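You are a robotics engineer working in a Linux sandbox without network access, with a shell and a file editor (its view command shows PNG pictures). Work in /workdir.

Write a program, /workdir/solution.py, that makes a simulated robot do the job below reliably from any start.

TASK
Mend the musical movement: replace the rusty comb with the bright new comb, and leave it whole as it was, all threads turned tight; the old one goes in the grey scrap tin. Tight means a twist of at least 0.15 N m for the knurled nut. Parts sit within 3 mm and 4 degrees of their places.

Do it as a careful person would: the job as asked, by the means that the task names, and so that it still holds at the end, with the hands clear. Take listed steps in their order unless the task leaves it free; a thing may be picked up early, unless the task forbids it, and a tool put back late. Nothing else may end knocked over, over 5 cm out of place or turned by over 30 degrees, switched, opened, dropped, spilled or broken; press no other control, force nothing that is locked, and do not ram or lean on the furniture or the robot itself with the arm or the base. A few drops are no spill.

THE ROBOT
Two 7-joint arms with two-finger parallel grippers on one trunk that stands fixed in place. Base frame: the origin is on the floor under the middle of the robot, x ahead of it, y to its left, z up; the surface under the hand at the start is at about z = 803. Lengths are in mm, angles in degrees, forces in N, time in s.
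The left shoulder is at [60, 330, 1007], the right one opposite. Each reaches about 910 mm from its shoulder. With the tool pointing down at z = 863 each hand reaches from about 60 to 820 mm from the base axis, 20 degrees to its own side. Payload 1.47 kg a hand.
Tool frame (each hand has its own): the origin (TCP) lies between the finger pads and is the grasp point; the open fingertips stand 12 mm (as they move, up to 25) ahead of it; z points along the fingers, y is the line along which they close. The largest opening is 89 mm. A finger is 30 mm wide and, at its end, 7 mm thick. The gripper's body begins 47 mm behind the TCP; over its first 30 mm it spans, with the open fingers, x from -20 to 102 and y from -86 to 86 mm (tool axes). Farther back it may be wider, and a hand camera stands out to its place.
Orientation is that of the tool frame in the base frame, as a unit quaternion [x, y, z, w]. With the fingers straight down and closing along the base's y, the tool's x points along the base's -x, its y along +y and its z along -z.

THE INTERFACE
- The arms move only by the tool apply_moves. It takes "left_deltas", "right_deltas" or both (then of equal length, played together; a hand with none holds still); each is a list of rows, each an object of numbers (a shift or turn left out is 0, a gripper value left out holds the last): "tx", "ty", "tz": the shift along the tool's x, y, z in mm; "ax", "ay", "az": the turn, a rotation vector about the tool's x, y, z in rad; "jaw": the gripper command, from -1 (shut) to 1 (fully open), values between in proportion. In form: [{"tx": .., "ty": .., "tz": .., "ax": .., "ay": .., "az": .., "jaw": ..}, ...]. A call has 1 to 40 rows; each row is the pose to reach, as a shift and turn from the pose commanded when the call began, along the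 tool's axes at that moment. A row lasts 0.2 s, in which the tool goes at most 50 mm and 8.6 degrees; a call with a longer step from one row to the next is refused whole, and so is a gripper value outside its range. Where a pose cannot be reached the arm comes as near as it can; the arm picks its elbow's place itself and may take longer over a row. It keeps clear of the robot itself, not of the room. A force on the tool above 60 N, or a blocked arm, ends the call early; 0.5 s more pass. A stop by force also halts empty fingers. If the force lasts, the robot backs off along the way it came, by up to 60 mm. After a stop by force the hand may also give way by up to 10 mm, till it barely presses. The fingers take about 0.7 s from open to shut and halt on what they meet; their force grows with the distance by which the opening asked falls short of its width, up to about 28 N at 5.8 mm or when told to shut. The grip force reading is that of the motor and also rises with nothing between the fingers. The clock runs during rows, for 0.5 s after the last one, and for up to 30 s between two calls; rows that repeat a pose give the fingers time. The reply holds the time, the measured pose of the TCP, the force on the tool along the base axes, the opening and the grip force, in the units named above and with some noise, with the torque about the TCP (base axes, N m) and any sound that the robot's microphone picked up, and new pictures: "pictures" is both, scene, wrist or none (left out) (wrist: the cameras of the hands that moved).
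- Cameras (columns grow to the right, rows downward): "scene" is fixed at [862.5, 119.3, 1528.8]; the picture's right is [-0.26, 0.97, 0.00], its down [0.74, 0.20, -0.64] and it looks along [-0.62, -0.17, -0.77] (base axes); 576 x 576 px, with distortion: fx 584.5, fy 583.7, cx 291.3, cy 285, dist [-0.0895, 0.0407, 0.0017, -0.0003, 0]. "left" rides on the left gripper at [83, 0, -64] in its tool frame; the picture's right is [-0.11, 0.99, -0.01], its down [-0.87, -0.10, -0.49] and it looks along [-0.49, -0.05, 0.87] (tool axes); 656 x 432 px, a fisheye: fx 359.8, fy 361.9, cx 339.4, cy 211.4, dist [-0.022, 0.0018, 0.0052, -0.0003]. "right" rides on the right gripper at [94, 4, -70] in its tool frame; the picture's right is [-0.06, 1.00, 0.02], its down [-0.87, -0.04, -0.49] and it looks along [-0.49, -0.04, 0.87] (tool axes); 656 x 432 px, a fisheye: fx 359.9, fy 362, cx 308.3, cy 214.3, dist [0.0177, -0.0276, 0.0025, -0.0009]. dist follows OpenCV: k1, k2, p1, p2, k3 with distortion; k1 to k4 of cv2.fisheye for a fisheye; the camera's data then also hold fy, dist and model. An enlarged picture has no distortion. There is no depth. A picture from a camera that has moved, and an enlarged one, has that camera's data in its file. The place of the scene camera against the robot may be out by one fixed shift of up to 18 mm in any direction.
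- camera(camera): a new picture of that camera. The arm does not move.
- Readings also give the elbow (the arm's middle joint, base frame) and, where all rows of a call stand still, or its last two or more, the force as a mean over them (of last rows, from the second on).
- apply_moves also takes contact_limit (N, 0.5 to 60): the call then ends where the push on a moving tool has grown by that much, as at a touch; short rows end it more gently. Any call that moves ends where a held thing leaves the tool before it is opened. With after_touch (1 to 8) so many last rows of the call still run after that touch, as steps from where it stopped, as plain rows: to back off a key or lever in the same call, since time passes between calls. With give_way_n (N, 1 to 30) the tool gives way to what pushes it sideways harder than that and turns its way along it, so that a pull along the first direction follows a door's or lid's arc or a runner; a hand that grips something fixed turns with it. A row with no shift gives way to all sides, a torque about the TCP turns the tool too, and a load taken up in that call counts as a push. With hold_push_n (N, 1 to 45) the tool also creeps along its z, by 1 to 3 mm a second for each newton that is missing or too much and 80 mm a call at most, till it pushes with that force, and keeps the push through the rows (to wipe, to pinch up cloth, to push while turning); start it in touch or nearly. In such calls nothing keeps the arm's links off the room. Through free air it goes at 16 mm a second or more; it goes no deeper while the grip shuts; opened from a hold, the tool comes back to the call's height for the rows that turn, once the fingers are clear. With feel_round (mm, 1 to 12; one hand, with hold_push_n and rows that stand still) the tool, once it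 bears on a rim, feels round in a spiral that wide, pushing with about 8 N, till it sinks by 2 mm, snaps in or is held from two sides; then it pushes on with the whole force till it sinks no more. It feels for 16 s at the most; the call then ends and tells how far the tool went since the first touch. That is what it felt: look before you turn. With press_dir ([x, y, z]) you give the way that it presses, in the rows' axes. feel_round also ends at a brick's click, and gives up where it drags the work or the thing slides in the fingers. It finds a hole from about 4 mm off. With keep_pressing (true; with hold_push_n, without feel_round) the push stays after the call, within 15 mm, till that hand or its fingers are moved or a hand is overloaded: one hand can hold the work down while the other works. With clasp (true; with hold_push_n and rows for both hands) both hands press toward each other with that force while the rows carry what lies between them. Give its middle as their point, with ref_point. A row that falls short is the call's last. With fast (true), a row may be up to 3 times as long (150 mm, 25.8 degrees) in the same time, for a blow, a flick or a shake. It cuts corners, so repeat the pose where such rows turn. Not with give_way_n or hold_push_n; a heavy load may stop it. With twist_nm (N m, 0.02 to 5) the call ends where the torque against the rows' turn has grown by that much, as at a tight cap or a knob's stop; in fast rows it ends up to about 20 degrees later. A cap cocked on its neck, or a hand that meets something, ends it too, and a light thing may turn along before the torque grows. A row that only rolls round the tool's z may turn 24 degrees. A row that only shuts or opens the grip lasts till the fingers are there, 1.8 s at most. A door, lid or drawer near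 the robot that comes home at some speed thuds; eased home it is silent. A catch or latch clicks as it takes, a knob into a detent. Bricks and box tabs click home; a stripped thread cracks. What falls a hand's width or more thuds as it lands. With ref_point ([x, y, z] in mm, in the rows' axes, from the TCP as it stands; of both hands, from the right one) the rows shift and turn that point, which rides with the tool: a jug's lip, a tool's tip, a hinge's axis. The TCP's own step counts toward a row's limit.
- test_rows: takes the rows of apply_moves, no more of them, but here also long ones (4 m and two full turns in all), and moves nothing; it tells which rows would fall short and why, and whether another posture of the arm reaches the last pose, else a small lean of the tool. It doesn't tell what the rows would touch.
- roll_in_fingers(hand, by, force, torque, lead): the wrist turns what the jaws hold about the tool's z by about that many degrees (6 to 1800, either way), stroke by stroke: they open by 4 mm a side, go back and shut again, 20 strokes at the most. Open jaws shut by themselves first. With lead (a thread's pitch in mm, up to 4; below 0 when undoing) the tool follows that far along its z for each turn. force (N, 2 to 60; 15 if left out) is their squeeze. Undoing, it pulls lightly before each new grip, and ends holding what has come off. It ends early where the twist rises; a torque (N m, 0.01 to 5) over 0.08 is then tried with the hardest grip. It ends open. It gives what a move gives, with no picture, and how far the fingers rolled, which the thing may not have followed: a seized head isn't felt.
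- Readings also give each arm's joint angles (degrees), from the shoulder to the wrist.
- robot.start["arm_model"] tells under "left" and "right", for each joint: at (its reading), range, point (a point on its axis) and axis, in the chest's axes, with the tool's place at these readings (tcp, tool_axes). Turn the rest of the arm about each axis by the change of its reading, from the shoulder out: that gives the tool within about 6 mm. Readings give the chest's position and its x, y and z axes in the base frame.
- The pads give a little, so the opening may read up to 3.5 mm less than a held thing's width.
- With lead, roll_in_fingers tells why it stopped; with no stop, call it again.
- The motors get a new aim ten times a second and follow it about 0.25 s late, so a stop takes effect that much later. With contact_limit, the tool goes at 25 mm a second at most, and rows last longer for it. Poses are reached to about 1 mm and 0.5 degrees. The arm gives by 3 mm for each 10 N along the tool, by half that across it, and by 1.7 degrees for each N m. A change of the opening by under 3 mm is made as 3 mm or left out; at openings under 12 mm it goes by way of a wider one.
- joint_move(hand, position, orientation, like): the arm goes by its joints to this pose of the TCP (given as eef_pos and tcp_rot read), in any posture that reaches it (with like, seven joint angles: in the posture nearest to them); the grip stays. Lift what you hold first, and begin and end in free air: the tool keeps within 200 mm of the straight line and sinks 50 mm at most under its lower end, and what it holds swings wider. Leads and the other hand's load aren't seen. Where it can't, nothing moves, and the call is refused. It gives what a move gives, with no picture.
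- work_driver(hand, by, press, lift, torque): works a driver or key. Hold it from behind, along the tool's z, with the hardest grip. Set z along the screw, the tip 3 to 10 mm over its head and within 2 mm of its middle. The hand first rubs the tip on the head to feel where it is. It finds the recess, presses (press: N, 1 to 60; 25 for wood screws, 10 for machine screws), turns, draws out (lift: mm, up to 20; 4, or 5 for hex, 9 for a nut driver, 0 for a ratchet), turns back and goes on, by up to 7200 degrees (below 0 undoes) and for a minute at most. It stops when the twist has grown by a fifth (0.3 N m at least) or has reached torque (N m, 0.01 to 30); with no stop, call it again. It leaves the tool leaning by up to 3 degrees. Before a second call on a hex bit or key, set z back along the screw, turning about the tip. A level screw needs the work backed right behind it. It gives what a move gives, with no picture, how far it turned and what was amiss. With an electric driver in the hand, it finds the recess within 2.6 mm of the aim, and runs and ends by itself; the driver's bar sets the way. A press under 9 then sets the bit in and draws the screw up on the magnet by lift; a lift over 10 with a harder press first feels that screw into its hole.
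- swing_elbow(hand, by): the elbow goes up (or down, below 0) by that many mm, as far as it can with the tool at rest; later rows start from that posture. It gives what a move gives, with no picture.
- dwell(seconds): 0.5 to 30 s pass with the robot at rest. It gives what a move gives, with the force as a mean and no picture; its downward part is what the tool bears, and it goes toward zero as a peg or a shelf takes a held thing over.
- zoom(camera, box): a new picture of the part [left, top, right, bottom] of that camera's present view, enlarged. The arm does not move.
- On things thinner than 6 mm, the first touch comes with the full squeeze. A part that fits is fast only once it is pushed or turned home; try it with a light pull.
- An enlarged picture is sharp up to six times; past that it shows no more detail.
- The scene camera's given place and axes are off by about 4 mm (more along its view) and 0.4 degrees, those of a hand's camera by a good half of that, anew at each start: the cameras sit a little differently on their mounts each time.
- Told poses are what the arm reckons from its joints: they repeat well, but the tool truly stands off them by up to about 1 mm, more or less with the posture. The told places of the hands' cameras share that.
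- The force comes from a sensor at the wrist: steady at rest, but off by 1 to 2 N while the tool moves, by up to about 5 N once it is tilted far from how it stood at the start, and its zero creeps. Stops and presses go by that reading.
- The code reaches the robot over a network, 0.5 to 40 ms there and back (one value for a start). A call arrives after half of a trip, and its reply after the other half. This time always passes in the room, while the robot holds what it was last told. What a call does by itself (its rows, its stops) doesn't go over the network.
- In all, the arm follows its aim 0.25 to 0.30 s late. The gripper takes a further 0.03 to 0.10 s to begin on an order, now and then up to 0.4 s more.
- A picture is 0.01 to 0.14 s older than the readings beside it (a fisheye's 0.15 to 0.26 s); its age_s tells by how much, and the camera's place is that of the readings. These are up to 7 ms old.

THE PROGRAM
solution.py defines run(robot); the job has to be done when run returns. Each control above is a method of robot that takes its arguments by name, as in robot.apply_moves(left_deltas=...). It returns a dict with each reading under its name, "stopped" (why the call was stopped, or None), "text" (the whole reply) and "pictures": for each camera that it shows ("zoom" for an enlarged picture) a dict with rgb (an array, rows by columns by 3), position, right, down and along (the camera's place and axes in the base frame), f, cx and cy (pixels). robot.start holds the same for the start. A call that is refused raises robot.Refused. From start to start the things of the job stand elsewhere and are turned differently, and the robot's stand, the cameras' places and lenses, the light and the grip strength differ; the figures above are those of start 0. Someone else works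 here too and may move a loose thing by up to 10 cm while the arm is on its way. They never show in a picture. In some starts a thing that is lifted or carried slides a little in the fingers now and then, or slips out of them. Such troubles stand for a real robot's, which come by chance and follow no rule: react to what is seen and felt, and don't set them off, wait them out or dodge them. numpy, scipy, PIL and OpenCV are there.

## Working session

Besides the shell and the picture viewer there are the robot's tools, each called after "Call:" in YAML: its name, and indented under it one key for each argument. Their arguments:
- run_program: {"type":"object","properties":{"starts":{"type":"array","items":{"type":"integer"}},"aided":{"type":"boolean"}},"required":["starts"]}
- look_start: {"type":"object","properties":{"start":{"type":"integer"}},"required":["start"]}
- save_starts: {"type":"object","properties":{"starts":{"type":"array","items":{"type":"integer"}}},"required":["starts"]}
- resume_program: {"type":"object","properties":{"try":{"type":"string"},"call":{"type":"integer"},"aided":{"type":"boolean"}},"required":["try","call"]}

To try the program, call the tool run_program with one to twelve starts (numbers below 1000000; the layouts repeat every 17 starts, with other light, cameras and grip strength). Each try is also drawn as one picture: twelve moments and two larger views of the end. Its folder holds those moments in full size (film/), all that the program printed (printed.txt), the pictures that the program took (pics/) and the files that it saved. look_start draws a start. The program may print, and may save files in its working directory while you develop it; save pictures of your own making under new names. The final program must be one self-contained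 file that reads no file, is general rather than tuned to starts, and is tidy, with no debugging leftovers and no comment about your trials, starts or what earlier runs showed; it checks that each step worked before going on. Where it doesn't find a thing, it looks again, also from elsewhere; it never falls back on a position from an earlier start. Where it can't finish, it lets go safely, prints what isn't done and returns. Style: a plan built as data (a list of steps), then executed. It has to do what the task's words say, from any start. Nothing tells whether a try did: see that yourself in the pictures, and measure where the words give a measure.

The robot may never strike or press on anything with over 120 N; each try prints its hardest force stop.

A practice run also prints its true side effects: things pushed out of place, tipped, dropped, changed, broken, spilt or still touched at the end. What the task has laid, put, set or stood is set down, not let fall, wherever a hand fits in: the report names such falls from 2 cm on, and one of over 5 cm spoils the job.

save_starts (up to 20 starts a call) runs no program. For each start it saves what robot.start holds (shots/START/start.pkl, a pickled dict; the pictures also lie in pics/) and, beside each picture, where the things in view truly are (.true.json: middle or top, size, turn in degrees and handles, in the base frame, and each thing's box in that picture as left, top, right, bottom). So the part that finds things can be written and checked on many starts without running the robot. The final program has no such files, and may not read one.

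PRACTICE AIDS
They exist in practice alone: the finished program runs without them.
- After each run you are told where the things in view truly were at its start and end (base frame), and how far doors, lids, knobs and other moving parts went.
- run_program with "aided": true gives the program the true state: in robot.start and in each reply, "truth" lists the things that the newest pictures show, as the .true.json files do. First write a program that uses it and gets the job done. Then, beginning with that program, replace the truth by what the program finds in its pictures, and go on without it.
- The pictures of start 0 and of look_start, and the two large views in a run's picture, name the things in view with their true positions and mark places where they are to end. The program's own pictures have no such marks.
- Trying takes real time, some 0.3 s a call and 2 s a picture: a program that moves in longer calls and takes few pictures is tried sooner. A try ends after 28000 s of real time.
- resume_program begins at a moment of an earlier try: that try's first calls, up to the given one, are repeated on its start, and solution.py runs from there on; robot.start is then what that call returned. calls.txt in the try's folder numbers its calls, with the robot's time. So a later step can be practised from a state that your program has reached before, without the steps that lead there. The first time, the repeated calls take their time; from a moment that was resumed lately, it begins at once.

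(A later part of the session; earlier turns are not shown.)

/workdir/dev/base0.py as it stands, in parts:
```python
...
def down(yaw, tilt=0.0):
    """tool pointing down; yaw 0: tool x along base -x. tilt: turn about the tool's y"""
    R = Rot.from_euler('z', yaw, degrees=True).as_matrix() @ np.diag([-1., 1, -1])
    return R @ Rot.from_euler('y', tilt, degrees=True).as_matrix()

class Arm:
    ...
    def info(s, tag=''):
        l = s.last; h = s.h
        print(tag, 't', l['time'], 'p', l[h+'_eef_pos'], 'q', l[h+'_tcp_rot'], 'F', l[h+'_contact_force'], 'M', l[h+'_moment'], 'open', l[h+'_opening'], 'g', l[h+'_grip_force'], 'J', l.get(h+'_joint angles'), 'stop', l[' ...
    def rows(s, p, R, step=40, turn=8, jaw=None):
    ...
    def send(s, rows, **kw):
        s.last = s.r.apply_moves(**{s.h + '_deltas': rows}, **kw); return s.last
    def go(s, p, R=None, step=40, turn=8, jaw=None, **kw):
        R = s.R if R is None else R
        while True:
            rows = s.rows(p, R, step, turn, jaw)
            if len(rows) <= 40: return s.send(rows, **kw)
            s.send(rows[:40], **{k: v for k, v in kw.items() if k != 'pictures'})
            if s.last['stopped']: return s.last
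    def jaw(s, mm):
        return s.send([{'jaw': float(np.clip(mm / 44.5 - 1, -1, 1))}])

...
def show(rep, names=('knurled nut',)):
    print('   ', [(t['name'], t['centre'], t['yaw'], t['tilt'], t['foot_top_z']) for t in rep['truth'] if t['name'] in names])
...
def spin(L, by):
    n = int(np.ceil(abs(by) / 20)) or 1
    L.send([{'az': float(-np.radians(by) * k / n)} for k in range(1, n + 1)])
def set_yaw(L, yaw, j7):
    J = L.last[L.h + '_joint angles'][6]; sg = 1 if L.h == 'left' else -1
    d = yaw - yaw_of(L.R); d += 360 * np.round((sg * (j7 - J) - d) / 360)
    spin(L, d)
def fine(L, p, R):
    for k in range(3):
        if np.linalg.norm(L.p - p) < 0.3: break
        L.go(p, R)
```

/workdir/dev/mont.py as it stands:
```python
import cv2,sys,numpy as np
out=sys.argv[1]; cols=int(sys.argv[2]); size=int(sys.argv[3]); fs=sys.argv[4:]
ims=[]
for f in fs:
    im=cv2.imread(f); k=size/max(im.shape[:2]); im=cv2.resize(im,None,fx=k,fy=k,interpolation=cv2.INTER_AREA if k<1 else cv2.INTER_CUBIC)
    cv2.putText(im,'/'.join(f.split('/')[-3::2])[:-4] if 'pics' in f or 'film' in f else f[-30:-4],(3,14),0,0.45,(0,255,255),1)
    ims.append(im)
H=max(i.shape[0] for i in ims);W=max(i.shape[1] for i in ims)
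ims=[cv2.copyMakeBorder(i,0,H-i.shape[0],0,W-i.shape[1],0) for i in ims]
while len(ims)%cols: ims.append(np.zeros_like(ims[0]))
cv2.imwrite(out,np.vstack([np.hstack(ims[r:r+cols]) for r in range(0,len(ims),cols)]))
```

Call:
resume_program:
  try: "005_start0"
  call: 51
  aided: true

```text
start 0: the program did not end by itself; ended at 28996 s after 29231 calls; force stops 1, the hardest at 61 N; side effects: movement base was pushed out of place; movement nut0 was turned back after it was tightened; picture: runs/006_start0/film.png
truly, at the start (base frame, mm): bright new comb middle [331.0, -24.0, 808.0], turned -134.0 degrees; brass clamp bar middle [527.0, 48.0, 857.0], turned -136.0 degrees; clear dust cover middle [543.0, 31.0, 865.0], turned -136.0 degrees; knurled nut middle [546.0, 66.0, 867.0], turned -136.0 degrees; knurled nut middle [508.0, 29.0, 867.0], turned -136.0 degrees; rusty comb middle [534.0, 41.0, 847.0], turned -136.0 degrees; scrap tin top [407.0, -115.0, 807.0], turned -156.0 degrees; lighter trigger middle [528.0, -201.0, 833.0], slid to -0.0 (shut 0.0, open 3.0); grey scrap tin middle [407.0, -115.0, 814.0], turned -156.0 degrees; long gas lighter middle [507.0, -224.0, 815.0], turned -132.0 degrees; candle snuffer middle [593.0, -287.0, 821.0], turned -123.0 degrees; pillar candle middle [617.0, -389.0, 840.0], turned -149.0 degrees; musical movement middle [543.0, 31.0, 837.0], turned -136.0 degrees; plant jug middle [719.0, -94.0, 863.0], turned -83.0 degrees; pillar candle middle [763.0, -328.0, 850.0], turned -136.0 degrees
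truly, at the end (base frame, mm): bright new comb middle [318.0, -8.0, 808.0], turned -131.0 degrees; brass clamp bar middle [416.0, 14.0, 863.0], turned -134.0 degrees; clear dust cover middle [670.0, 160.0, 843.0], turned -136.0 degrees; knurled nut middle [434.0, 33.0, 879.0], turned 129.0 degrees; knurled nut middle [472.0, 55.0, 810.0], turned 43.0 degrees; rusty comb middle [423.0, 8.0, 853.0], turned -135.0 degrees; scrap tin top [408.0, -202.0, 807.0], turned -156.0 degrees; musical movement middle [434.0, -1.0, 843.0], turned -135.0 degrees; grey scrap tin middle [408.0, -202.0, 814.0], turned -156.0 degrees; lighter trigger middle [528.0, -201.0, 833.0], slid to -0.0 (shut 0.0, open 3.0); long gas lighter middle [507.0, -224.0, 815.0], turned -132.0 degrees; candle snuffer middle [593.0, -287.0, 821.0], turned -123.0 degrees; plant jug middle [719.0, -94.0, 863.0], turned -83.0 degrees; pillar candle middle [617.0, -389.0, 840.0], turned -149.0 degrees; pillar candle middle [763.0, -328.0, 850.0], turned -136.0 degrees
truly, parts that move: lighter trigger slides from 0 (shut) to 3 (open) mm: -0 at the start, -0 to -0 on the way, -0 at the end; music box lid turns from 0 (shut) to 100 (open) degrees: -0 at the start, -0 to -0 on the way, -0 at the end
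8, 0.926, 0.001, 0.0] F [0.1, 0.0, 0.8] M [0.01, 0.01, 0.0] open 27.6 g 0.1 J [16.9, 20.5, 15.8, 106.5, -6.8, 53.9, -99.9] stop stopped in row 19 (left hand): the force on the tool changed by as much as was asked; the commanded pose now lies on the row's line, as far along as the tool got
bar t 488.4 p [526.9, 48.6, 877.7] q [-0.375, 0.927, 0.002, -0.001] F [-0.9, 1.4, 0.5] M [0.07, 0.08, 0.05] open 15.2 g 27.9 J [16.8, 20.4, 15.9, 106.6, -6.8, 54.1, -100.3] stop None
bar up t 490.0 p [526.5, 48.7, 881.2] q [-0.373, 0.928, 0.001, -0.002] F [0.6, 0.0, -1.2] M [0.0, 0.07, 0.0] open 15.2 g 27.8 J [16.6, 20.1, 16.0, 106.4, -6.5, 54.6, -100.7] stop stopped in row 5 (left hand): the force on the tool changed by as much as was asked; the commanded pose now lies on the row's line, as far along as the tool got
    [('brass clamp bar', [526.0, 48.0, 860.0], -136.0, 0, [856.0, 864.0])]
put t 494.2 p [414.9, 15.9, 888.0] q [-0.379, 0.924, -0.038, 0.035] F [0.1, -0.2, -9.9] M [-0.1, 0.25, -0.01] open 15.2 g 27.3 J [20.6, 3.1, 21.7, 129.0, -4.4, 42.5, -90.1] stop stopped in row 3 (left hand): the force on the tool changed by as much as was asked; the commanded pose now lies on the row's line, as far along as the tool got
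[540.01534926  73.080249   950.79404143] t 497.5 p [539.8, 72.8, 950.2] q [-0.369, 0.913, -0.063, -0.163] F [0.2, -0.2, 0.6] M [0.02, 0.02, -0.01] open 35.2 g 0.1 J [8.6, 22.3, 14.7, 91.7, 13.2, 75.4, -117.6] stop None
[471.14522916   7.96331069 949.76279442] t 499.5 p [472.0, 8.3, 948.9] q [-0.362, 0.895, 0.098, 0.24] F [-0.3, 0.2, 0.0] M [-0.02, -0.03, -0.02] open 35.2 g 0.2 J [34.7, 12.7, 16.4, 108.0, -36.6, 67.5, -68.4] stop None
[561.54350079  -2.16640761 955.35458265] t 500.3 p [474.8, 7.8, 949.1] q [-0.387, 0.885, 0.104, 0.238] F [-0.2, -0.3, 0.1] M [0.02, -0.01, 0.01] open 35.2 g 0.1 J [35.1, 14.2, 16.1, 105.7, -36.2, 69.7, -66.1] stop None
touch teeth t 508.8 p [526.7, 48.0, 861.2] q [-0.375, 0.927, -0.001, 0.0] F [0.4, -0.1, 2.3] M [0.02, 0.08, 0.0] open 32.4 g 0.4 J [17.3, 21.6, 15.2, 107.8, -7.0, 51.5, -99.9] stop None
comb t 510.6 p [526.5, 48.0, 861.0] q [-0.375, 0.927, 0.004, 0.0] F [0.4, -0.1, 0.6] M [0.01, 0.07, 0.0] open 0.0 g 20.3 J [17.6, 21.8, 15.1, 107.4, -7.4, 52.1, -99.6] stop None
comb up t 517.7 p [527.1, 47.8, 925.3] q [-0.371, 0.929, 0.0, 0.0] F [-0.1, -0.3, -0.3] M [0.04, -0.02, 0.0] open 0.0 g 20.7 J [16.6, 17.1, 16.3, 103.0, -5.3, 60.7, -101.6] stop None
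    [('rusty comb', [423.0, 8.0, 853.0], -135.0, 4, [845.0, 862.0])]
```

```bash
cd /workdir; d=$(ls -d runs/* | tail -1); echo $d; grep -vE "^(right_|chest)" $d/printed.txt | sed 's/the force on the tool changed.*//'; python3 dev/mont.py dev/v.png 3 600 $d/pics/*zoom.png
```

```text
runs/006_start0
put t 228.7 p [440.7, 75.2, 830.5] q [-0.374, 0.928, -0.003, 0.002] F [0.0, 0.1, 0.8] M [0.03, 0.02, 0.01] open 22.8 g 28.4 J [12.9, 10.0, 21.0, 130.2, -5.6, 40.2, -98.2] stop stopped in row 9 (left hand): 
roll t 305.4 p [545.1, 66.0, 890.0] q [0.392, 0.92, 0.003, 0.0] F [0.1, -0.2, 0.2] M [0.03, 0.03, 0.01] open 34.7 g 0.0 J [39.4, 20.3, -12.1, 104.1, 4.7, 56.0, 159.2] stop None
    {'stopped': None, 'time': 305.4, 'fingers rolled': -990.0, 'strokes': 6}
    [('knurled nut', [546.0, 67.0, 869.0], 133.0, 0, [863.0, 876.0]), ('knurled nut', [441.0, 75.0, 809.0], 43.0, 0, [803.0, 816.0])]
roll t 318.1 p [544.6, 66.3, 890.2] q [0.4, 0.916, 0.003, -0.003] F [0.4, -0.1, 0.1] M [0.0, 0.07, 0.01] open 34.7 g 0.0 J [39.1, 20.4, -11.7, 103.9, 4.6, 56.5, 158.3] stop None
    {'stopped': None, 'time': 318.1, 'fingers rolled': -60.0, 'strokes': 1}
roll t 330.8 p [543.7, 66.7, 890.1] q [0.408, 0.913, 0.003, -0.005] F [0.2, 0.1, -0.2] M [-0.02, 0.03, 0.01] open 34.7 g 0.0 J [38.8, 20.4, -11.4, 103.8, 4.4, 56.8, 157.4] stop None
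    {'stopped': None, 'time': 330.8, 'fingers rolled': -60.0, 'strokes': 1}
roll t 343.6 p [543.6, 66.6, 891.0] q [0.417, 0.909, 0.004, -0.003] F [0.3, 0.1, 0.2] M [-0.03, 0.06, 0.01] open 34.7 g 0.0 J [38.7, 20.2, -11.2, 104.0, 4.1, 56.6, 156.6] stop None
    {'stopped': None, 'time': 343.6, 'fingers rolled': -60.0, 'strokes': 1}
roll t 356.6 p [543.6, 66.2, 891.4] q [0.423, 0.906, 0.005, -0.005] F [0.5, 0.2, 0.0] M [-0.03, 0.08, 0.0] open 34.7 g 0.0 J [38.4, 20.4, -10.9, 103.5, 4.0, 57.1, 156.0] stop None
    {'stopped': None, 'time': 356.6, 'fingers rolled': -60.0, 'strokes': 1}
roll t 369.6 p [543.9, 66.3, 891.4] q [0.43, 0.903, 0.003, -0.006] F [0.2, -0.1, 0.6] M [0.0, 0.02, 0.0] open 34.7 g 0.0 J [38.0, 20.4, -10.6, 103.5, 4.0, 57.2, 154.9] stop None
    {'stopped': None, 'time': 369.6, 'fingers rolled': -60.0, 'strokes': 1}
roll t 382.0 p [543.7, 66.7, 891.4] q [0.437, 0.9, 0.002, -0.005] F [0.2, 0.0, 0.4] M [0.0, 0.03, 0.01] open 34.7 g 0.1 J [37.8, 20.2, -10.3, 103.8, 4.0, 56.9, 154.1] stop None
    {'stopped': None, 'time': 382.0, 'fingers rolled': -60.0, 'strokes': 1}
roll t 394.8 p [543.0, 67.2, 891.4] q [0.444, 0.896, 0.0, -0.005] F [-0.1, 0.1, -0.2] M [-0.02, -0.02, 0.0] open 34.5 g 0.0 J [37.4, 20.0, -10.0, 104.0, 4.2, 56.9, 153.0] stop None
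    {'stopped': None, 'time': 394.8, 'fingers rolled': -60.0, 'strokes': 1}
roll t 407.8 p [542.8, 68.2, 891.7] q [0.45, 0.893, 0.0, -0.003] F [0.5, 0.1, 0.0] M [-0.02, 0.08, 0.0] open 34.5 g 0.0 J [37.2, 19.8, -9.8, 104.4, 4.0, 56.6, 152.3] stop None
    {'stopped': None, 'time': 407.8, 'fingers rolled': -60.0, 'strokes': 1}
roll t 420.2 p [542.9, 68.9, 891.9] q [0.411, 0.911, 0.0, -0.006] F [0.1, 0.2, 0.3] M [-0.02, 0.02, 0.01] open 34.7 g 0.0 J [37.6, 19.9, -10.3, 104.1, 4.2, 57.1, 157.0] stop None
    {'stopped': None, 'time': 420.2, 'fingers rolled': -60.0, 'strokes': 1}
roll t 432.6 p [542.1, 69.1, 892.0] q [0.42, 0.908, -0.001, -0.005] F [0.2, -0.2, 0.3] M [0.02, 0.03, 0.01] open 34.7 g 0.0 J [37.2, 19.7, -10.0, 104.4, 4.3, 56.8, 155.9] stop None
    {'stopped': None, 'time': 432.6, 'fingers rolled': -60.0, 'strokes': 1}
roll t 445.4 p [542.3, 69.6, 892.2] q [0.428, 0.904, -0.004, -0.005] F [0.5, 0.1, 0.1] M [-0.01, 0.07, 0.0] open 34.7 g 0.1 J [36.8, 19.6, -9.7, 104.5, 4.4, 56.8, 154.6] stop None
    {'stopped': None, 'time': 445.4, 'fingers rolled': -60.0, 'strokes': 1}
roll t 458.4 p [541.6, 69.0, 892.6] q [0.435, 0.9, -0.005, -0.004] F [0.5, 0.0, 0.2] M [0.0, 0.08, 0.0] open 34.5 g 0.1 J [36.6, 19.4, -9.4, 104.6, 4.4, 56.7, 153.7] stop None
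    {'stopped': None, 'time': 458.4, 'fingers rolled': -60.0, 'strokes': 1}
lift t 460.8 p [541.5, 68.4, 917.3] q [0.435, 0.9, -0.005, -0.004] F [0.5, -0.4, 0.2] M [0.05, 0.08, 0.0] open 34.5 g 0.1 J [36.7, 17.9, -9.5, 102.6, 4.0, 60.3, 154.1] stop None
put t 469.9 p [480.3, 115.7, 833.4] q [-0.376, 0.926, 0.0, -0.001] F [0.2, 0.0, 0.5] M [0.01, 0.03, 0.01] open 34.5 g 0.0 J [3.9, 12.5, 23.4, 126.5, -7.2, 42.3, -103.6] stop stopped in row 7 (left hand): 
[540.01534926  73.080249   950.79404143] t 473.0 p [541.0, 72.8, 952.1] q [-0.367, 0.914, -0.065, -0.161] F [0.8, -0.3, 0.6] M [0.05, 0.09, -0.01] open 34.5 g 0.1 J [0.6, 23.3, 24.6, 91.7, 9.3, 74.8, -115.3] stop None
[561.54350079  -2.16640761 955.35458265] t 476.2 p [558.2, 5.2, 952.9] q [0.879, -0.437, -0.182, -0.065] F [0.6, -0.1, 0.3] M [0.01, 0.09, 0.02] open 34.5 g 0.1 J [33.4, 58.5, 6.0, 28.9, -9.2, 114.7, -17.5] stop None
touch comb top t 486.7 p [527.6, 47.9, 876.8] q [-0.378, 0.926, 0.001, 0.0] F [0.1, 0.0, 0.8] M [0.01, 0.01, 0.0] open 27.6 g 0.1 J [16.9, 20.5, 15.8, 106.5, -6.8, 53.9, -99.9] stop stopped in row 19 (left hand): 
bar t 488.4 p [526.9, 48.6, 877.7] q [-0.375, 0.927, 0.002, -0.001] F [-0.9, 1.4, 0.5] M [0.07, 0.08, 0.05] open 15.2 g 27.9 J [16.8, 20.4, 15.9, 106.6, -6.8, 54.1, -100.3] stop None
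bar up t 490.0 p [526.5, 48.7, 881.2] q [-0.373, 0.928, 0.001, -0.002] F [0.6, 0.0, -1.2] M [0.0, 0.07, 0.0] open 15.2 g 27.8 J [16.6, 20.1, 16.0, 106.4, -6.5, 54.6, -100.7] stop stopped in row 5 (left hand): 
    [('brass clamp bar', [526.0, 48.0, 860.0], -136.0, 0, [856.0, 864.0])]
put t 494.2 p [414.9, 15.9, 888.0] q [-0.379, 0.924, -0.038, 0.035] F [0.1, -0.2, -9.9] M [-0.1, 0.25, -0.01] open 15.2 g 27.3 J [20.6, 3.1, 21.7, 129.0, -4.4, 42.5, -90.1] stop stopped in row 3 (left hand): 
[540.01534926  73.080249   950.79404143] t 497.5 p [539.8, 72.8, 950.2] q [-0.369, 0.913, -0.063, -0.163] F [0.2, -0.2, 0.6] M [0.02, 0.02, -0.01] open 35.2 g 0.1 J [8.6, 22.3, 14.7, 91.7, 13.2, 75.4, -117.6] stop None
[471.14522916   7.96331069 949.76279442] t 499.5 p [472.0, 8.3, 948.9] q [-0.362, 0.895, 0.098, 0.24] F [-0.3, 0.2, 0.0] M [-0.02, -0.03, -0.02] open 35.2 g 0.2 J [34.7, 12.7, 16.4, 108.0, -36.6, 67.5, -68.4] stop None
[561.54350079  -2.16640761 955.35458265] t 500.3 p [474.8, 7.8, 949.1] q [-0.387, 0.885, 0.104, 0.238] F [-0.2, -0.3, 0.1] M [0.02, -0.01, 0.01] open 35.2 g 0.1 J [35.1, 14.2, 16.1, 105.7, -36.2, 69.7, -66.1] stop None
touch teeth t 508.8 p [526.7, 48.0, 861.2] q [-0.375, 0.927, -0.001, 0.0] F [0.4, -0.1, 2.3] M [0.02, 0.08, 0.0] open 32.4 g 0.4 J [17.3, 21.6, 15.2, 107.8, -7.0, 51.5, -99.9] stop None
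comb t 510.6 p [526.5, 48.0, 861.0] q [-0.375, 0.927, 0.004, 0.0] F [0.4, -0.1, 0.6] M [0.01, 0.07, 0.0] open 0.0 g 20.3 J [17.6, 21.8, 15.1, 107.4, -7.4, 52.1, -99.6] stop None
comb up t 517.7 p [527.1, 47.8, 925.3] q [-0.371, 0.929, 0.0, 0.0] F [-0.1, -0.3, -0.3] M [0.04, -0.02, 0.0] open 0.0 g 20.7 J [16.6, 17.1, 16.3, 103.0, -5.3, 60.7, -101.6] stop None
    [('rusty comb', [423.0, 8.0, 853.0], -135.0, 4, [845.0, 862.0])]
```

View /workdir/dev/v.png

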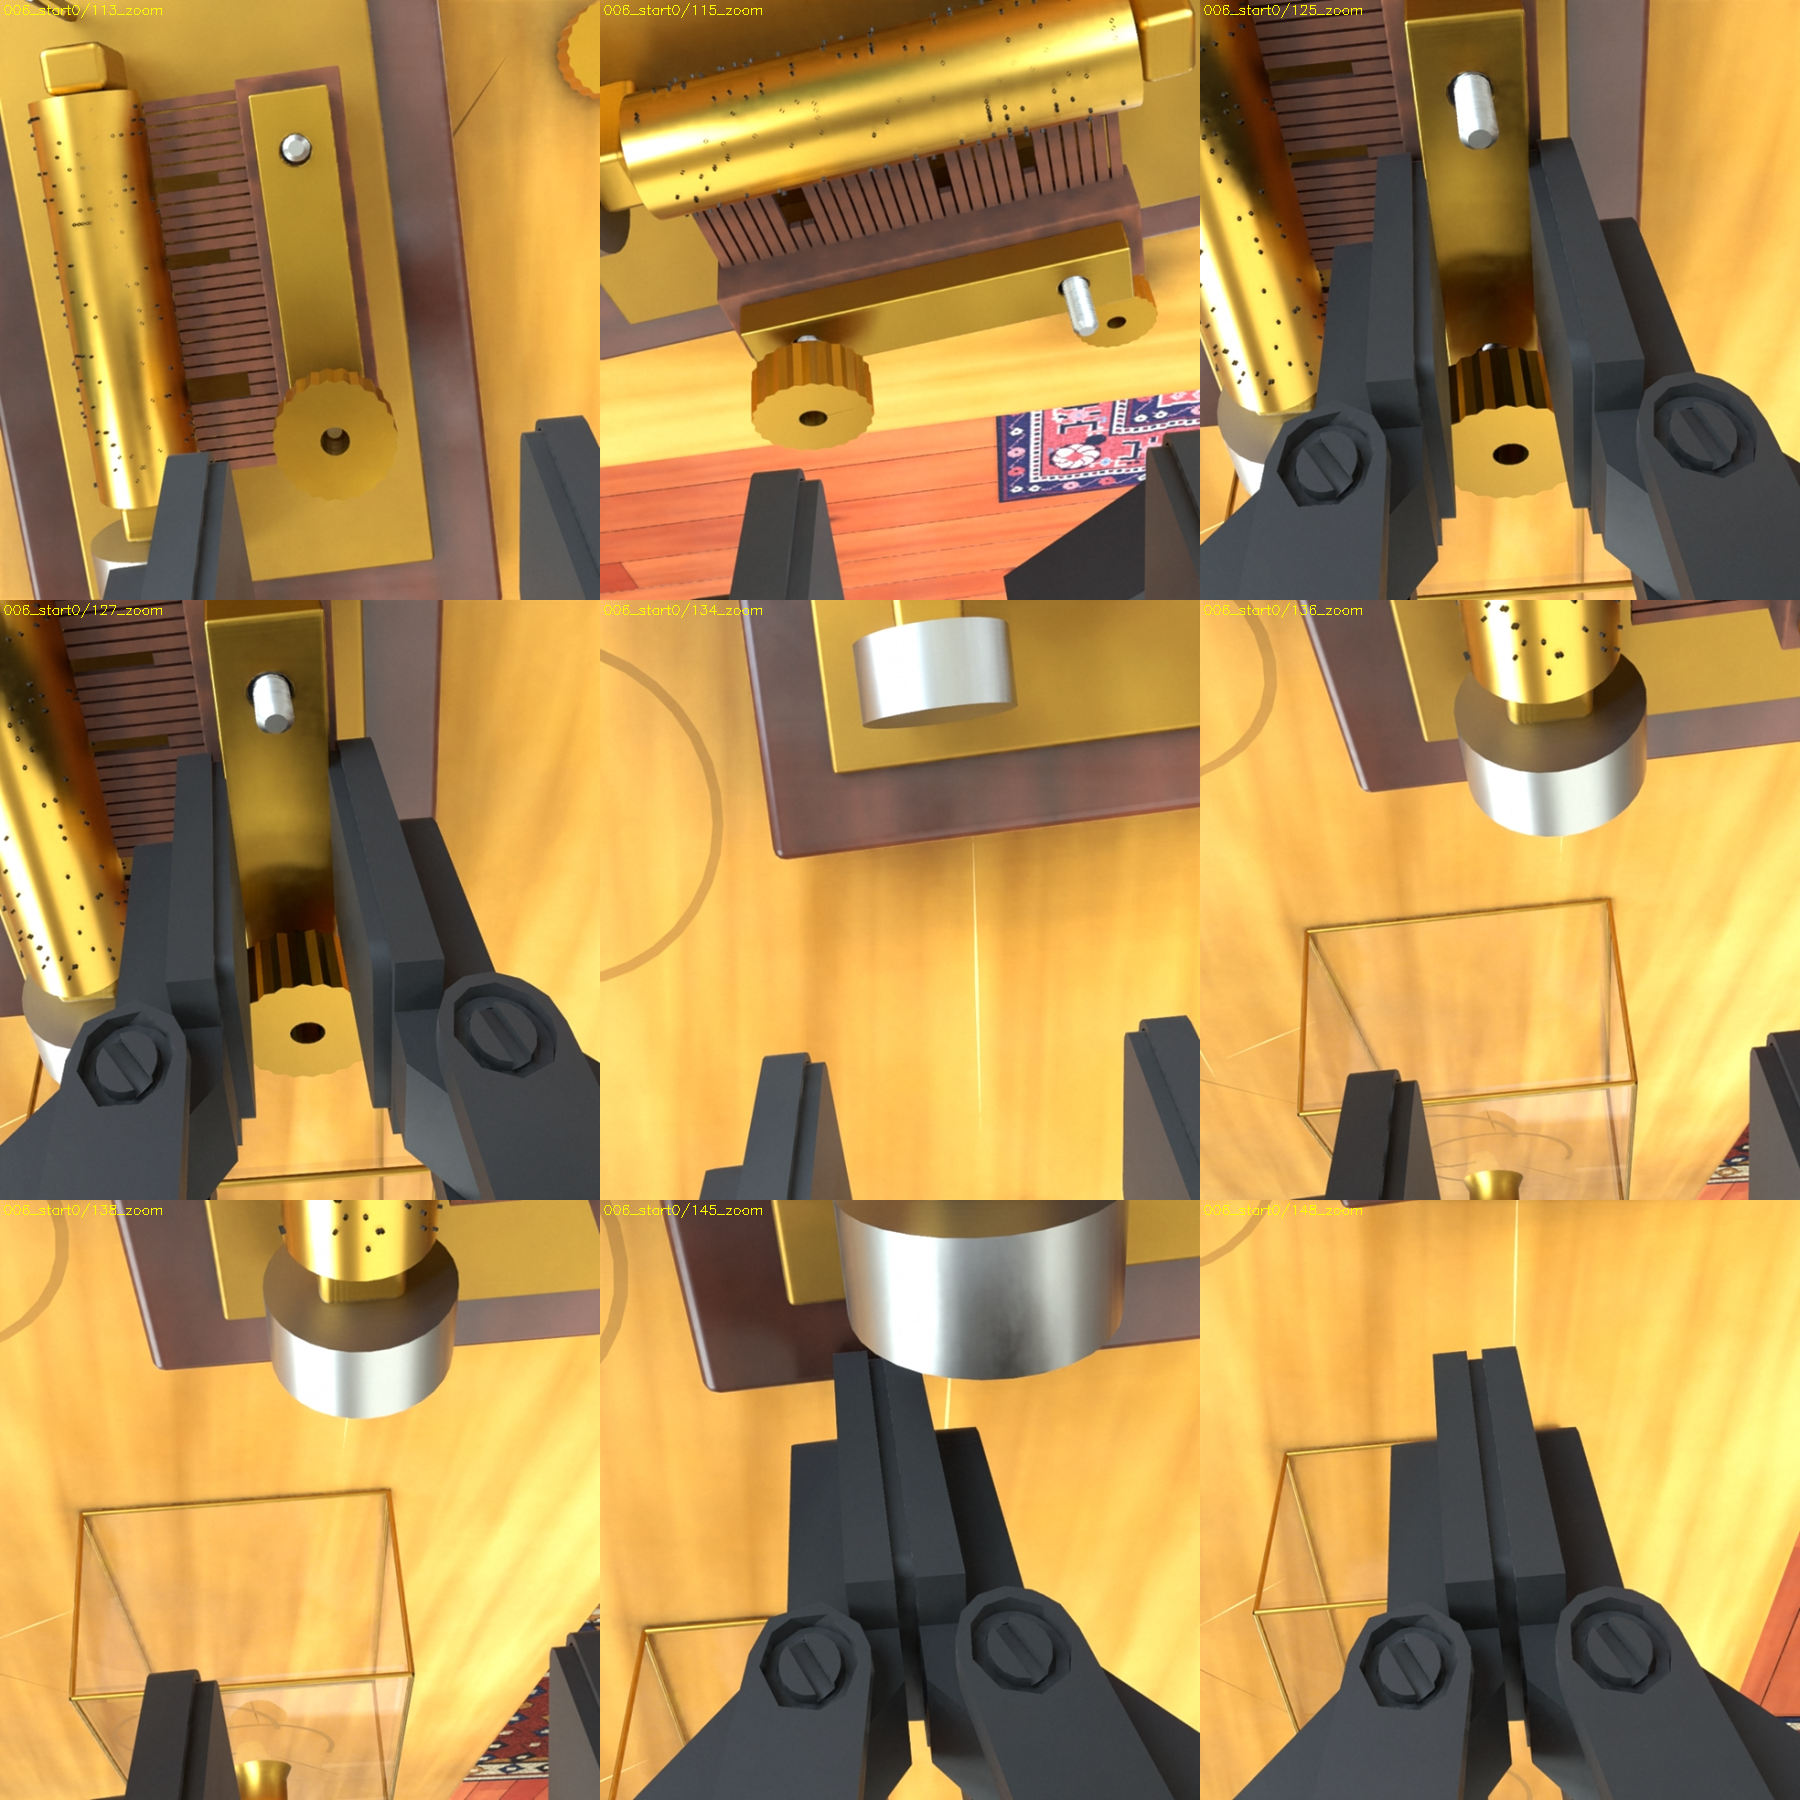

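```bash
cd /workdir; cat > dev/guard.py <<'E'

import time as _time
class Guard:
    """development watchdog: ends a try after so many calls or real seconds"""
    def __init__(s, robot, calls=250, secs=900):
        s._r = robot; s._n = 0; s._calls = calls; s._t0 = _time.time(); s._secs = secs
        s.start = robot.start; s.Refused = robot.Refused
    def __getattr__(s, name):
        f = getattr(s._r, name)
        def call(**kw):
            s._n += 1
            if s._n > s._calls or _time.time() - s._t0 > s._secs: raise SystemError('watchdog')
            return f(**kw)
        return call
E
python3 - <<'E'
s=open('/workdir/dev/base0.py').read()
s=s.replace("        while True:\n            rows","        for _ in range(3):\n            rows")
s=s.replace("'stop', l['stopped'])","'stop', str(l['stopped'])[:70], 'real', round(_time.time()-s.r._t0))")
open('/workdir/dev/base0.py','w').write(s+open('/workdir/dev/guard.py').read())
E
cat dev/base0.py - > solution.py <<'E'
def run(robot):
    robot = Guard(robot, 150, 600)
    L = Arm(robot, 'left'); R = down(44)
    Rt = Arm(robot, 'right'); Rt.go([250, -520, 1150], down(-60)); Rt.info('park')
    set_yaw(L, 44, -110)
    def put(x, y, z):
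        L.go([x, y, 925], R); L.go([x, y, z + 12], R); L.go([x, y, z - 10], R, step=2, contact_limit=3); L.info('put')
        L.jaw(36); L.go([x, y, 925], R)
    put(440, 75, 831)
    L.go([546, 66.5, 925], R); fine(L, [546, 66.5, 925], R); L.go([546, 66.5, 888], R, step=5); fine(L, [546, 66.5, 888], R)
    spin(L, -130 - L.last['left_joint angles'][6]); L.info('begin')
    try: print(robot.test_rows(left_deltas=[{'az': -0.41, 'tz': -0.05}])['text'])
    except robot.Refused as e: print(e)
    for k in range(9):
        rows = [{'jaw': -1}] + [{'az': -0.418 * i, 'tz': -0.053 * i} for i in range(1, 12)]
        try: L.send(rows)
        except robot.Refused as e:
            print(e); L.send([{k: v for k, v in r.items() if k != 'tz'} for r in rows])
        L.info('turned')
        if k >= 5:
            z = L.p[2]
            L.send([{'tz': -0.6 * i} for i in range(1, 6)], contact_limit=3); L.info('pull')
            if not L.last['stopped']: break
            L.send([{'tz': L.p[2] - z}])
        L.send([{'jaw': 31 / 44.5 - 1}] + [{'az': 0.418 * i} for i in range(1, 12)]); L.info('back')
    else: return
    L.go(L.p + [0,0,25], step=3, contact_limit=6); L.info('lift')
    if L.last['stopped']: return
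    set_yaw(L, 44, -110)
    show(robot.zoom(camera='left', box=[250,192,490,432]), ('knurled nut', 'musical movement'))
    put(480, 115, 831)
    camp = np.array([83, 0, -64.]); along = np.array([-0.49, -0.05, 0.87])
    def look(t, yaw, tilt, dist, box=(228,116,428,316)):
        R = down(yaw, tilt)
        p = np.array(t) - R @ (camp + along * dist)
        L.go(p, R); L.info(str(p)); L.last = robot.dwell(seconds=0.5); L.info()
        z = robot.zoom(camera='left', box=list(box))
    c = np.array([527, 48, 862.])
    L.go([527, 48, 925], R); L.jaw(28); fine(L, [527, 48, 925], R)
    L.go([527, 48, 870], R, step=3, contact_limit=3); L.info('touch comb top')
    L.go(L.p + [0,0,1.2], R); L.jaw(0); L.info('bar')
    L.go([527, 48, 910], R, step=2, contact_limit=6); L.info('bar up')
    if L.last['stopped']: return
    show(robot.zoom(camera='left', box=[250,172,490,412]), ('brass clamp bar',))
    put(400, 20, 828)
    look(c, 44, 20, 180, (229,101,449,321))
    look(c, 44, -30, 200, (239,111,439,311))
    L.go([527, 48, 925], R); L.jaw(32); fine(L, [527, 48, 925], R)
    L.go([527, 48, 860], R, step=3, contact_limit=3); L.info('touch teeth')
    L.go(L.p + [0,0,1.2], R); L.jaw(0); L.info('comb')
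    robot.zoom(camera='left', box=[250,172,490,412])
    L.go([527, 48, 910], R, step=2, contact_limit=6); L.info('comb up')
    if L.last['stopped']: return
    show(robot.zoom(camera='left', box=[250,172,490,412]), ('rusty comb',))
    put(402, -110, 832)
    look(c, 44, 20, 180, (229,101,449,321))
    look(c, 44, -30, 200, (239,111,439,311))
    look([440,70,810], 44, 0, 220, (189,61,489,361))
E
```

```text
(no output)
```

Call:
resume_program:
  try: "005_start0"
  call: 51
  aided: true

```text
start 0: the program ran to its end; ended at 345 s after 72 calls; force stops 0; side effects: movement base is still touched; picture: runs/007_start0/film.png
truly, at the start (base frame, mm): bright new comb middle [331.0, -24.0, 808.0], turned -134.0 degrees; brass clamp bar middle [527.0, 48.0, 857.0], turned -136.0 degrees; clear dust cover middle [543.0, 31.0, 865.0], turned -136.0 degrees; knurled nut middle [546.0, 66.0, 867.0], turned -136.0 degrees; knurled nut middle [508.0, 29.0, 867.0], turned -136.0 degrees; rusty comb middle [534.0, 41.0, 847.0], turned -136.0 degrees; scrap tin top [407.0, -115.0, 807.0], turned -156.0 degrees; lighter trigger middle [528.0, -201.0, 833.0], slid to -0.0 (shut 0.0, open 3.0); grey scrap tin middle [407.0, -115.0, 814.0], turned -156.0 degrees; long gas lighter middle [507.0, -224.0, 815.0], turned -132.0 degrees; candle snuffer middle [593.0, -287.0, 821.0], turned -123.0 degrees; pillar candle middle [617.0, -389.0, 840.0], turned -149.0 degrees; musical movement middle [543.0, 31.0, 837.0], turned -136.0 degrees; plant jug middle [719.0, -94.0, 863.0], turned -83.0 degrees; pillar candle middle [763.0, -328.0, 850.0], turned -136.0 degrees
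truly, at the end (base frame, mm): bright new comb middle [332.0, -24.0, 808.0], turned -134.0 degrees; brass clamp bar middle [403.0, 19.0, 819.0], turned -135.0 degrees; clear dust cover middle [670.0, 160.0, 843.0], turned -136.0 degrees; knurled nut middle [481.0, 115.0, 809.0], turned 33.0 degrees; knurled nut middle [441.0, 75.0, 809.0], turned 43.0 degrees; rusty comb middle [409.0, 12.0, 809.0], turned -135.0 degrees; scrap tin top [407.0, -115.0, 807.0], turned -156.0 degrees; musical movement middle [543.0, 32.0, 837.0], turned -136.0 degrees; grey scrap tin middle [407.0, -115.0, 814.0], turned -156.0 degrees; plant jug middle [719.0, -94.0, 863.0], turned -83.0 degrees; long gas lighter middle [507.0, -224.0, 815.0], turned -132.0 degrees; lighter trigger middle [528.0, -201.0, 833.0], slid to -0.0 (shut 0.0, open 3.0); music box crank middle [783.0, -21.0, 827.0], turned to -0.0 degrees (shut 0.0, open 360.0); candle snuffer middle [593.0, -287.0, 821.0], turned -123.0 degrees; music box lid middle [900.0, -49.0, 881.0], turned to -0.0 degrees (shut 0.0, open 100.0); walnut music box middle [899.0, -52.0, 839.0], turned 165.0 degrees
truly, parts that move: lighter trigger slides from 0 (shut) to 3 (open) mm: -0 at the start, -0 to -0 on the way, -0 at the end; music box crank turns from 0 (shut) to 360 (open) degrees: -0 at the start, -0 to -0 on the way, -0 at the end; music box lid turns from 0 (shut) to 100 (open) degrees: -0 at the start, -0 to -0 on the way, -0 at the end
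, -5.4, 41.2, -105.2] stop stopped in row 10 (left hand): the force on the tool changed by as muc real 78
touch comb top t 310.8 p [526.4, 47.6, 869.5] q [-0.377, 0.926, -0.002, -0.003] F [0.2, -0.1, 0.1] M [0.02, 0.04, 0.0] open 28.3 g 0.0 J [13.6, 21.4, 19.4, 107.1, -8.2, 53.0, -99.0] stop None real 83
bar t 312.6 p [526.4, 47.3, 870.9] q [-0.373, 0.928, 0.002, 0.001] F [0.6, -0.2, 0.0] M [-0.02, 0.09, 0.01] open 20.7 g 27.3 J [13.9, 21.3, 19.3, 107.0, -8.9, 53.3, -98.9] stop None real 85
bar up t 317.2 p [527.0, 48.5, 909.7] q [-0.373, 0.928, -0.001, 0.0] F [0.2, -0.1, -2.0] M [0.01, 0.05, 0.0] open 20.7 g 27.9 J [13.1, 18.2, 20.1, 104.6, -7.2, 58.3, -100.3] stop None real 89
    [('brass clamp bar', [528.0, 49.0, 896.0], -136.0, 0, [892.0, 900.0])]
put t 321.3 p [400.7, 19.4, 835.1] q [-0.377, 0.926, -0.001, -0.002] F [0.4, 0.1, -1.0] M [-0.01, 0.08, 0.0] open 20.7 g 27.8 J [17.7, 10.5, 24.8, 128.9, -6.2, 41.6, -88.9] stop stopped in row 5 (left hand): the force on the tool changed by as much real 95
[540.01534926  73.080249   950.79404143] t 325.7 p [539.5, 71.9, 950.3] q [-0.367, 0.914, -0.064, -0.161] F [0.3, 0.0, 0.4] M [0.01, 0.04, -0.01] open 36.3 g 0.1 J [5.3, 22.5, 18.9, 92.1, 11.6, 74.8, -116.7] stop None real 97
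 t 326.7 p [539.6, 72.1, 950.3] q [-0.367, 0.914, -0.064, -0.161] F [0.5, -0.3, 0.4] M [0.05, 0.07, -0.03] open 36.3 g 0.0 J [5.3, 22.5, 18.9, 92.1, 11.6, 74.8, -116.7] stop None real 97
[471.14522916   7.96331069 949.76279442] t 329.5 p [472.3, 8.5, 949.0] q [-0.364, 0.895, 0.096, 0.239] F [-0.3, -0.3, -0.2] M [0.03, -0.04, 0.01] open 36.3 g 0.1 J [31.2, 12.8, 20.2, 108.0, -37.3, 67.9, -67.7] stop None real 100
 t 330.5 p [472.2, 8.5, 949.1] q [-0.364, 0.895, 0.096, 0.24] F [-0.2, -0.3, -0.1] M [0.04, -0.03, 0.01] open 36.3 g 0.0 J [31.2, 12.8, 20.2, 108.0, -37.3, 67.8, -67.7] stop None real 100
touch teeth t 341.8 p [526.4, 47.5, 859.5] q [-0.375, 0.927, 0.0, 0.001] F [0.0, 0.0, 0.2] M [-0.01, 0.01, 0.0] open 32.4 g 0.0 J [14.6, 22.1, 18.4, 107.8, -8.9, 51.5, -98.7] stop None real 107
comb t 343.6 p [526.5, 47.9, 860.7] q [-0.374, 0.928, 0.001, -0.003] F [0.4, 0.4, 0.2] M [-0.15, 0.02, -0.16] open 17.2 g 28.1 J [14.3, 22.2, 18.6, 107.4, -8.4, 52.1, -99.2] stop None real 108
comb up t 344.9 p [525.6, 48.3, 860.7] q [-0.375, 0.927, 0.001, -0.003] F [-0.4, 1.0, 0.2] M [-0.06, 0.44, -0.11] open 17.2 g 27.9 J [14.3, 22.0, 18.6, 107.6, -8.5, 52.1, -99.1] stop stopped in row 4 (left hand): the force on the tool changed by as much real 110
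```

```bash
cd /workdir; d=$(ls -d runs/* | tail -1); echo $d; grep -vE "^(right_|chest)" $d/printed.txt | sed 's/the force on the tool[^0-9]*real/real/'; python3 dev/mont.py dev/v.png 3 600 $d/pics/*zoom.png
```

```text
runs/007_start0
park t 224.0 p [249.3, -520.3, 1150.1] q [0.5, 0.866, 0.004, 0.0] F [0.4, 0.6, 0.1] M [-0.09, 0.05, 0.01] open 88.8 g 0.1 J [45.1, -65.3, -34.4, 114.6, -36.2, 120.3, -111.3] stop None real 2
put t 231.1 p [440.8, 75.1, 830.5] q [-0.374, 0.927, -0.001, 0.001] F [0.1, -0.2, 0.1] M [0.01, 0.01, 0.01] open 22.8 g 27.7 J [13.0, 10.2, 21.0, 130.0, -5.7, 40.4, -98.1] stop stopped in row 9 (left hand): real 8
begin t 242.3 p [545.0, 66.1, 887.0] q [-0.138, 0.99, 0.001, 0.002] F [0.2, -0.1, -0.2] M [0.0, 0.02, 0.01] open 35.6 g 0.2 J [8.0, 21.6, 23.3, 104.3, -10.4, 56.1, -128.5] stop None real 15
every row is in reach
turned t 245.7 p [545.1, 66.2, 888.8] q [0.645, 0.764, -0.001, 0.001] F [-0.8, -1.3, 0.4] M [-0.01, 0.11, 0.0] open 22.8 g 28.1 J [39.2, 20.3, -12.0, 104.3, 5.1, 55.7, 124.6] stop None real 20
back t 248.8 p [544.9, 66.2, 889.1] q [-0.139, 0.99, -0.001, 0.004] F [0.3, 0.1, 0.2] M [-0.02, 0.05, 0.02] open 30.8 g 0.0 J [7.8, 21.1, 23.3, 104.8, -10.3, 55.6, -128.5] stop None real 22
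turned t 252.1 p [545.2, 67.1, 889.2] q [0.646, 0.764, 0.0, -0.001] F [-1.2, 2.1, 0.8] M [-0.06, 0.22, 0.02] open 22.3 g 27.7 J [39.1, 20.3, -12.0, 104.2, 4.9, 56.0, 124.7] stop None real 27
back t 255.3 p [545.1, 66.6, 889.2] q [-0.138, 0.99, 0.0, 0.001] F [0.1, 0.1, -0.6] M [-0.01, 0.02, 0.02] open 31.5 g 0.1 J [7.8, 21.4, 23.4, 104.2, -10.1, 56.3, -128.8] stop None real 29
turned t 258.5 p [545.2, 67.0, 889.5] q [0.644, 0.765, 0.0, 0.0] F [-0.3, -0.4, 0.5] M [-0.06, 0.04, 0.02] open 22.1 g 27.4 J [39.1, 20.3, -11.9, 104.3, 5.0, 55.9, 124.9] stop None real 34
back t 261.6 p [545.2, 66.1, 889.9] q [-0.137, 0.991, 0.0, 0.004] F [0.4, -0.3, -0.2] M [0.03, 0.07, 0.02] open 31.3 g 0.0 J [8.0, 21.2, 23.2, 104.5, -10.3, 55.9, -128.7] stop None real 36
turned t 264.9 p [545.3, 67.0, 890.1] q [0.647, 0.763, 0.0, 0.0] F [0.7, -0.6, 0.1] M [-0.13, 0.23, 0.02] open 22.3 g 27.6 J [39.1, 20.2, -12.0, 104.3, 5.0, 56.0, 124.5] stop None real 41
back t 268.1 p [545.1, 65.7, 890.2] q [-0.139, 0.99, -0.001, 0.004] F [-0.2, 0.2, 0.1] M [-0.04, -0.02, 0.0] open 31.5 g 0.1 J [7.9, 21.2, 23.4, 104.4, -10.1, 55.9, -128.5] stop None real 43
turned t 272.1 p [544.9, 66.9, 890.2] q [0.647, 0.762, 0.0, -0.001] F [1.8, -0.5, -1.0] M [-0.06, 0.23, 0.03] open 22.8 g 28.0 J [38.8, 20.2, -11.5, 104.2, 4.6, 56.1, 124.7] stop None real 48
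back t 276.1 p [545.3, 67.1, 890.6] q [-0.139, 0.99, -0.001, 0.004] F [0.3, 0.1, 0.0] M [-0.01, 0.05, 0.01] open 30.8 g 0.0 J [7.7, 21.1, 23.4, 104.5, -10.1, 56.0, -128.7] stop None real 50
turned t 279.3 p [545.6, 66.3, 891.3] q [0.645, 0.764, -0.002, 0.002] F [0.4, -2.1, 0.0] M [0.08, 0.09, 0.02] open 22.8 g 28.0 J [38.7, 20.1, -11.6, 104.2, 5.0, 56.0, 124.6] stop None real 55
pull t 280.6 p [545.5, 66.5, 891.3] q [0.647, 0.763, -0.002, 0.002] F [-0.4, -0.4, 0.0] M [0.03, 0.09, 0.02] open 22.8 g 28.2 J [38.6, 20.1, -11.5, 104.2, 5.0, 56.0, 124.4] stop stopped in row 4 (left hand): real 57
back t 284.6 p [545.7, 67.0, 892.1] q [-0.137, 0.991, -0.002, 0.005] F [0.0, 0.0, -0.1] M [-0.01, -0.01, 0.01] open 30.8 g 0.0 J [5.1, 21.3, 26.3, 104.5, -11.3, 56.1, -128.1] stop None real 59
turned t 287.8 p [545.5, 66.9, 892.2] q [0.647, 0.762, 0.002, 0.002] F [0.4, -0.3, 0.0] M [0.02, 0.06, 0.01] open 22.3 g 27.8 J [37.0, 19.9, -9.5, 104.3, 3.6, 56.0, 125.3] stop None real 64
pull t 289.4 p [545.6, 66.8, 894.7] q [0.647, 0.762, 0.003, 0.001] F [0.1, 0.1, -0.4] M [-0.02, 0.02, 0.01] open 22.3 g 27.8 J [37.0, 19.7, -9.5, 104.1, 3.6, 56.4, 125.4] stop None real 66
lift t 291.7 p [545.5, 66.8, 920.1] q [0.647, 0.762, 0.003, 0.001] F [0.8, -0.2, -0.2] M [0.02, 0.12, 0.01] open 22.3 g 28.0 J [37.0, 18.1, -9.6, 102.0, 3.2, 60.1, 125.6] stop None real 69
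    [('knurled nut', [546.0, 67.0, 899.0], 33.0, 0, [892.0, 906.0]), ('knurled nut', [441.0, 75.0, 809.0], 43.0, 0, [803.0, 816.0]), ('musical movement', [543.0, 32.0, 837.0], -136.0, 0, [803.0, 871.0])]
put t 299.8 p [480.3, 114.9, 829.9] q [-0.373, 0.928, -0.002, 0.0] F [0.4, -0.1, 0.4] M [0.01, 0.06, 0.01] open 22.3 g 28.2 J [9.7, 12.4, 17.6, 126.9, -5.4, 41.2, -105.2] stop stopped in row 10 (left hand): real 78
touch comb top t 310.8 p [526.4, 47.6, 869.5] q [-0.377, 0.926, -0.002, -0.003] F [0.2, -0.1, 0.1] M [0.02, 0.04, 0.0] open 28.3 g 0.0 J [13.6, 21.4, 19.4, 107.1, -8.2, 53.0, -99.0] stop None real 83
bar t 312.6 p [526.4, 47.3, 870.9] q [-0.373, 0.928, 0.002, 0.001] F [0.6, -0.2, 0.0] M [-0.02, 0.09, 0.01] open 20.7 g 27.3 J [13.9, 21.3, 19.3, 107.0, -8.9, 53.3, -98.9] stop None real 85
bar up t 317.2 p [527.0, 48.5, 909.7] q [-0.373, 0.928, -0.001, 0.0] F [0.2, -0.1, -2.0] M [0.01, 0.05, 0.0] open 20.7 g 27.9 J [13.1, 18.2, 20.1, 104.6, -7.2, 58.3, -100.3] stop None real 89
    [('brass clamp bar', [528.0, 49.0, 896.0], -136.0, 0, [892.0, 900.0])]
put t 321.3 p [400.7, 19.4, 835.1] q [-0.377, 0.926, -0.001, -0.002] F [0.4, 0.1, -1.0] M [-0.01, 0.08, 0.0] open 20.7 g 27.8 J [17.7, 10.5, 24.8, 128.9, -6.2, 41.6, -88.9] stop stopped in row 5 (left hand): real 95
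[540.01534926  73.080249   950.79404143] t 325.7 p [539.5, 71.9, 950.3] q [-0.367, 0.914, -0.064, -0.161] F [0.3, 0.0, 0.4] M [0.01, 0.04, -0.01] open 36.3 g 0.1 J [5.3, 22.5, 18.9, 92.1, 11.6, 74.8, -116.7] stop None real 97
 t 326.7 p [539.6, 72.1, 950.3] q [-0.367, 0.914, -0.064, -0.161] F [0.5, -0.3, 0.4] M [0.05, 0.07, -0.03] open 36.3 g 0.0 J [5.3, 22.5, 18.9, 92.1, 11.6, 74.8, -116.7] stop None real 97
[471.14522916   7.96331069 949.76279442] t 329.5 p [472.3, 8.5, 949.0] q [-0.364, 0.895, 0.096, 0.239] F [-0.3, -0.3, -0.2] M [0.03, -0.04, 0.01] open 36.3 g 0.1 J [31.2, 12.8, 20.2, 108.0, -37.3, 67.9, -67.7] stop None real 100
 t 330.5 p [472.2, 8.5, 949.1] q [-0.364, 0.895, 0.096, 0.24] F [-0.2, -0.3, -0.1] M [0.04, -0.03, 0.01] open 36.3 g 0.0 J [31.2, 12.8, 20.2, 108.0, -37.3, 67.8, -67.7] stop None real 100
touch teeth t 341.8 p [526.4, 47.5, 859.5] q [-0.375, 0.927, 0.0, 0.001] F [0.0, 0.0, 0.2] M [-0.01, 0.01, 0.0] open 32.4 g 0.0 J [14.6, 22.1, 18.4, 107.8, -8.9, 51.5, -98.7] stop None real 107
comb t 343.6 p [526.5, 47.9, 860.7] q [-0.374, 0.928, 0.001, -0.003] F [0.4, 0.4, 0.2] M [-0.15, 0.02, -0.16] open 17.2 g 28.1 J [14.3, 22.2, 18.6, 107.4, -8.4, 52.1, -99.2] stop None real 108
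comb up t 344.9 p [525.6, 48.3, 860.7] q [-0.375, 0.927, 0.001, -0.003] F [-0.4, 1.0, 0.2] M [-0.06, 0.44, -0.11] open 17.2 g 27.9 J [14.3, 22.0, 18.6, 107.6, -8.5, 52.1, -99.1] stop stopped in row 4 (left hand): real 110
```

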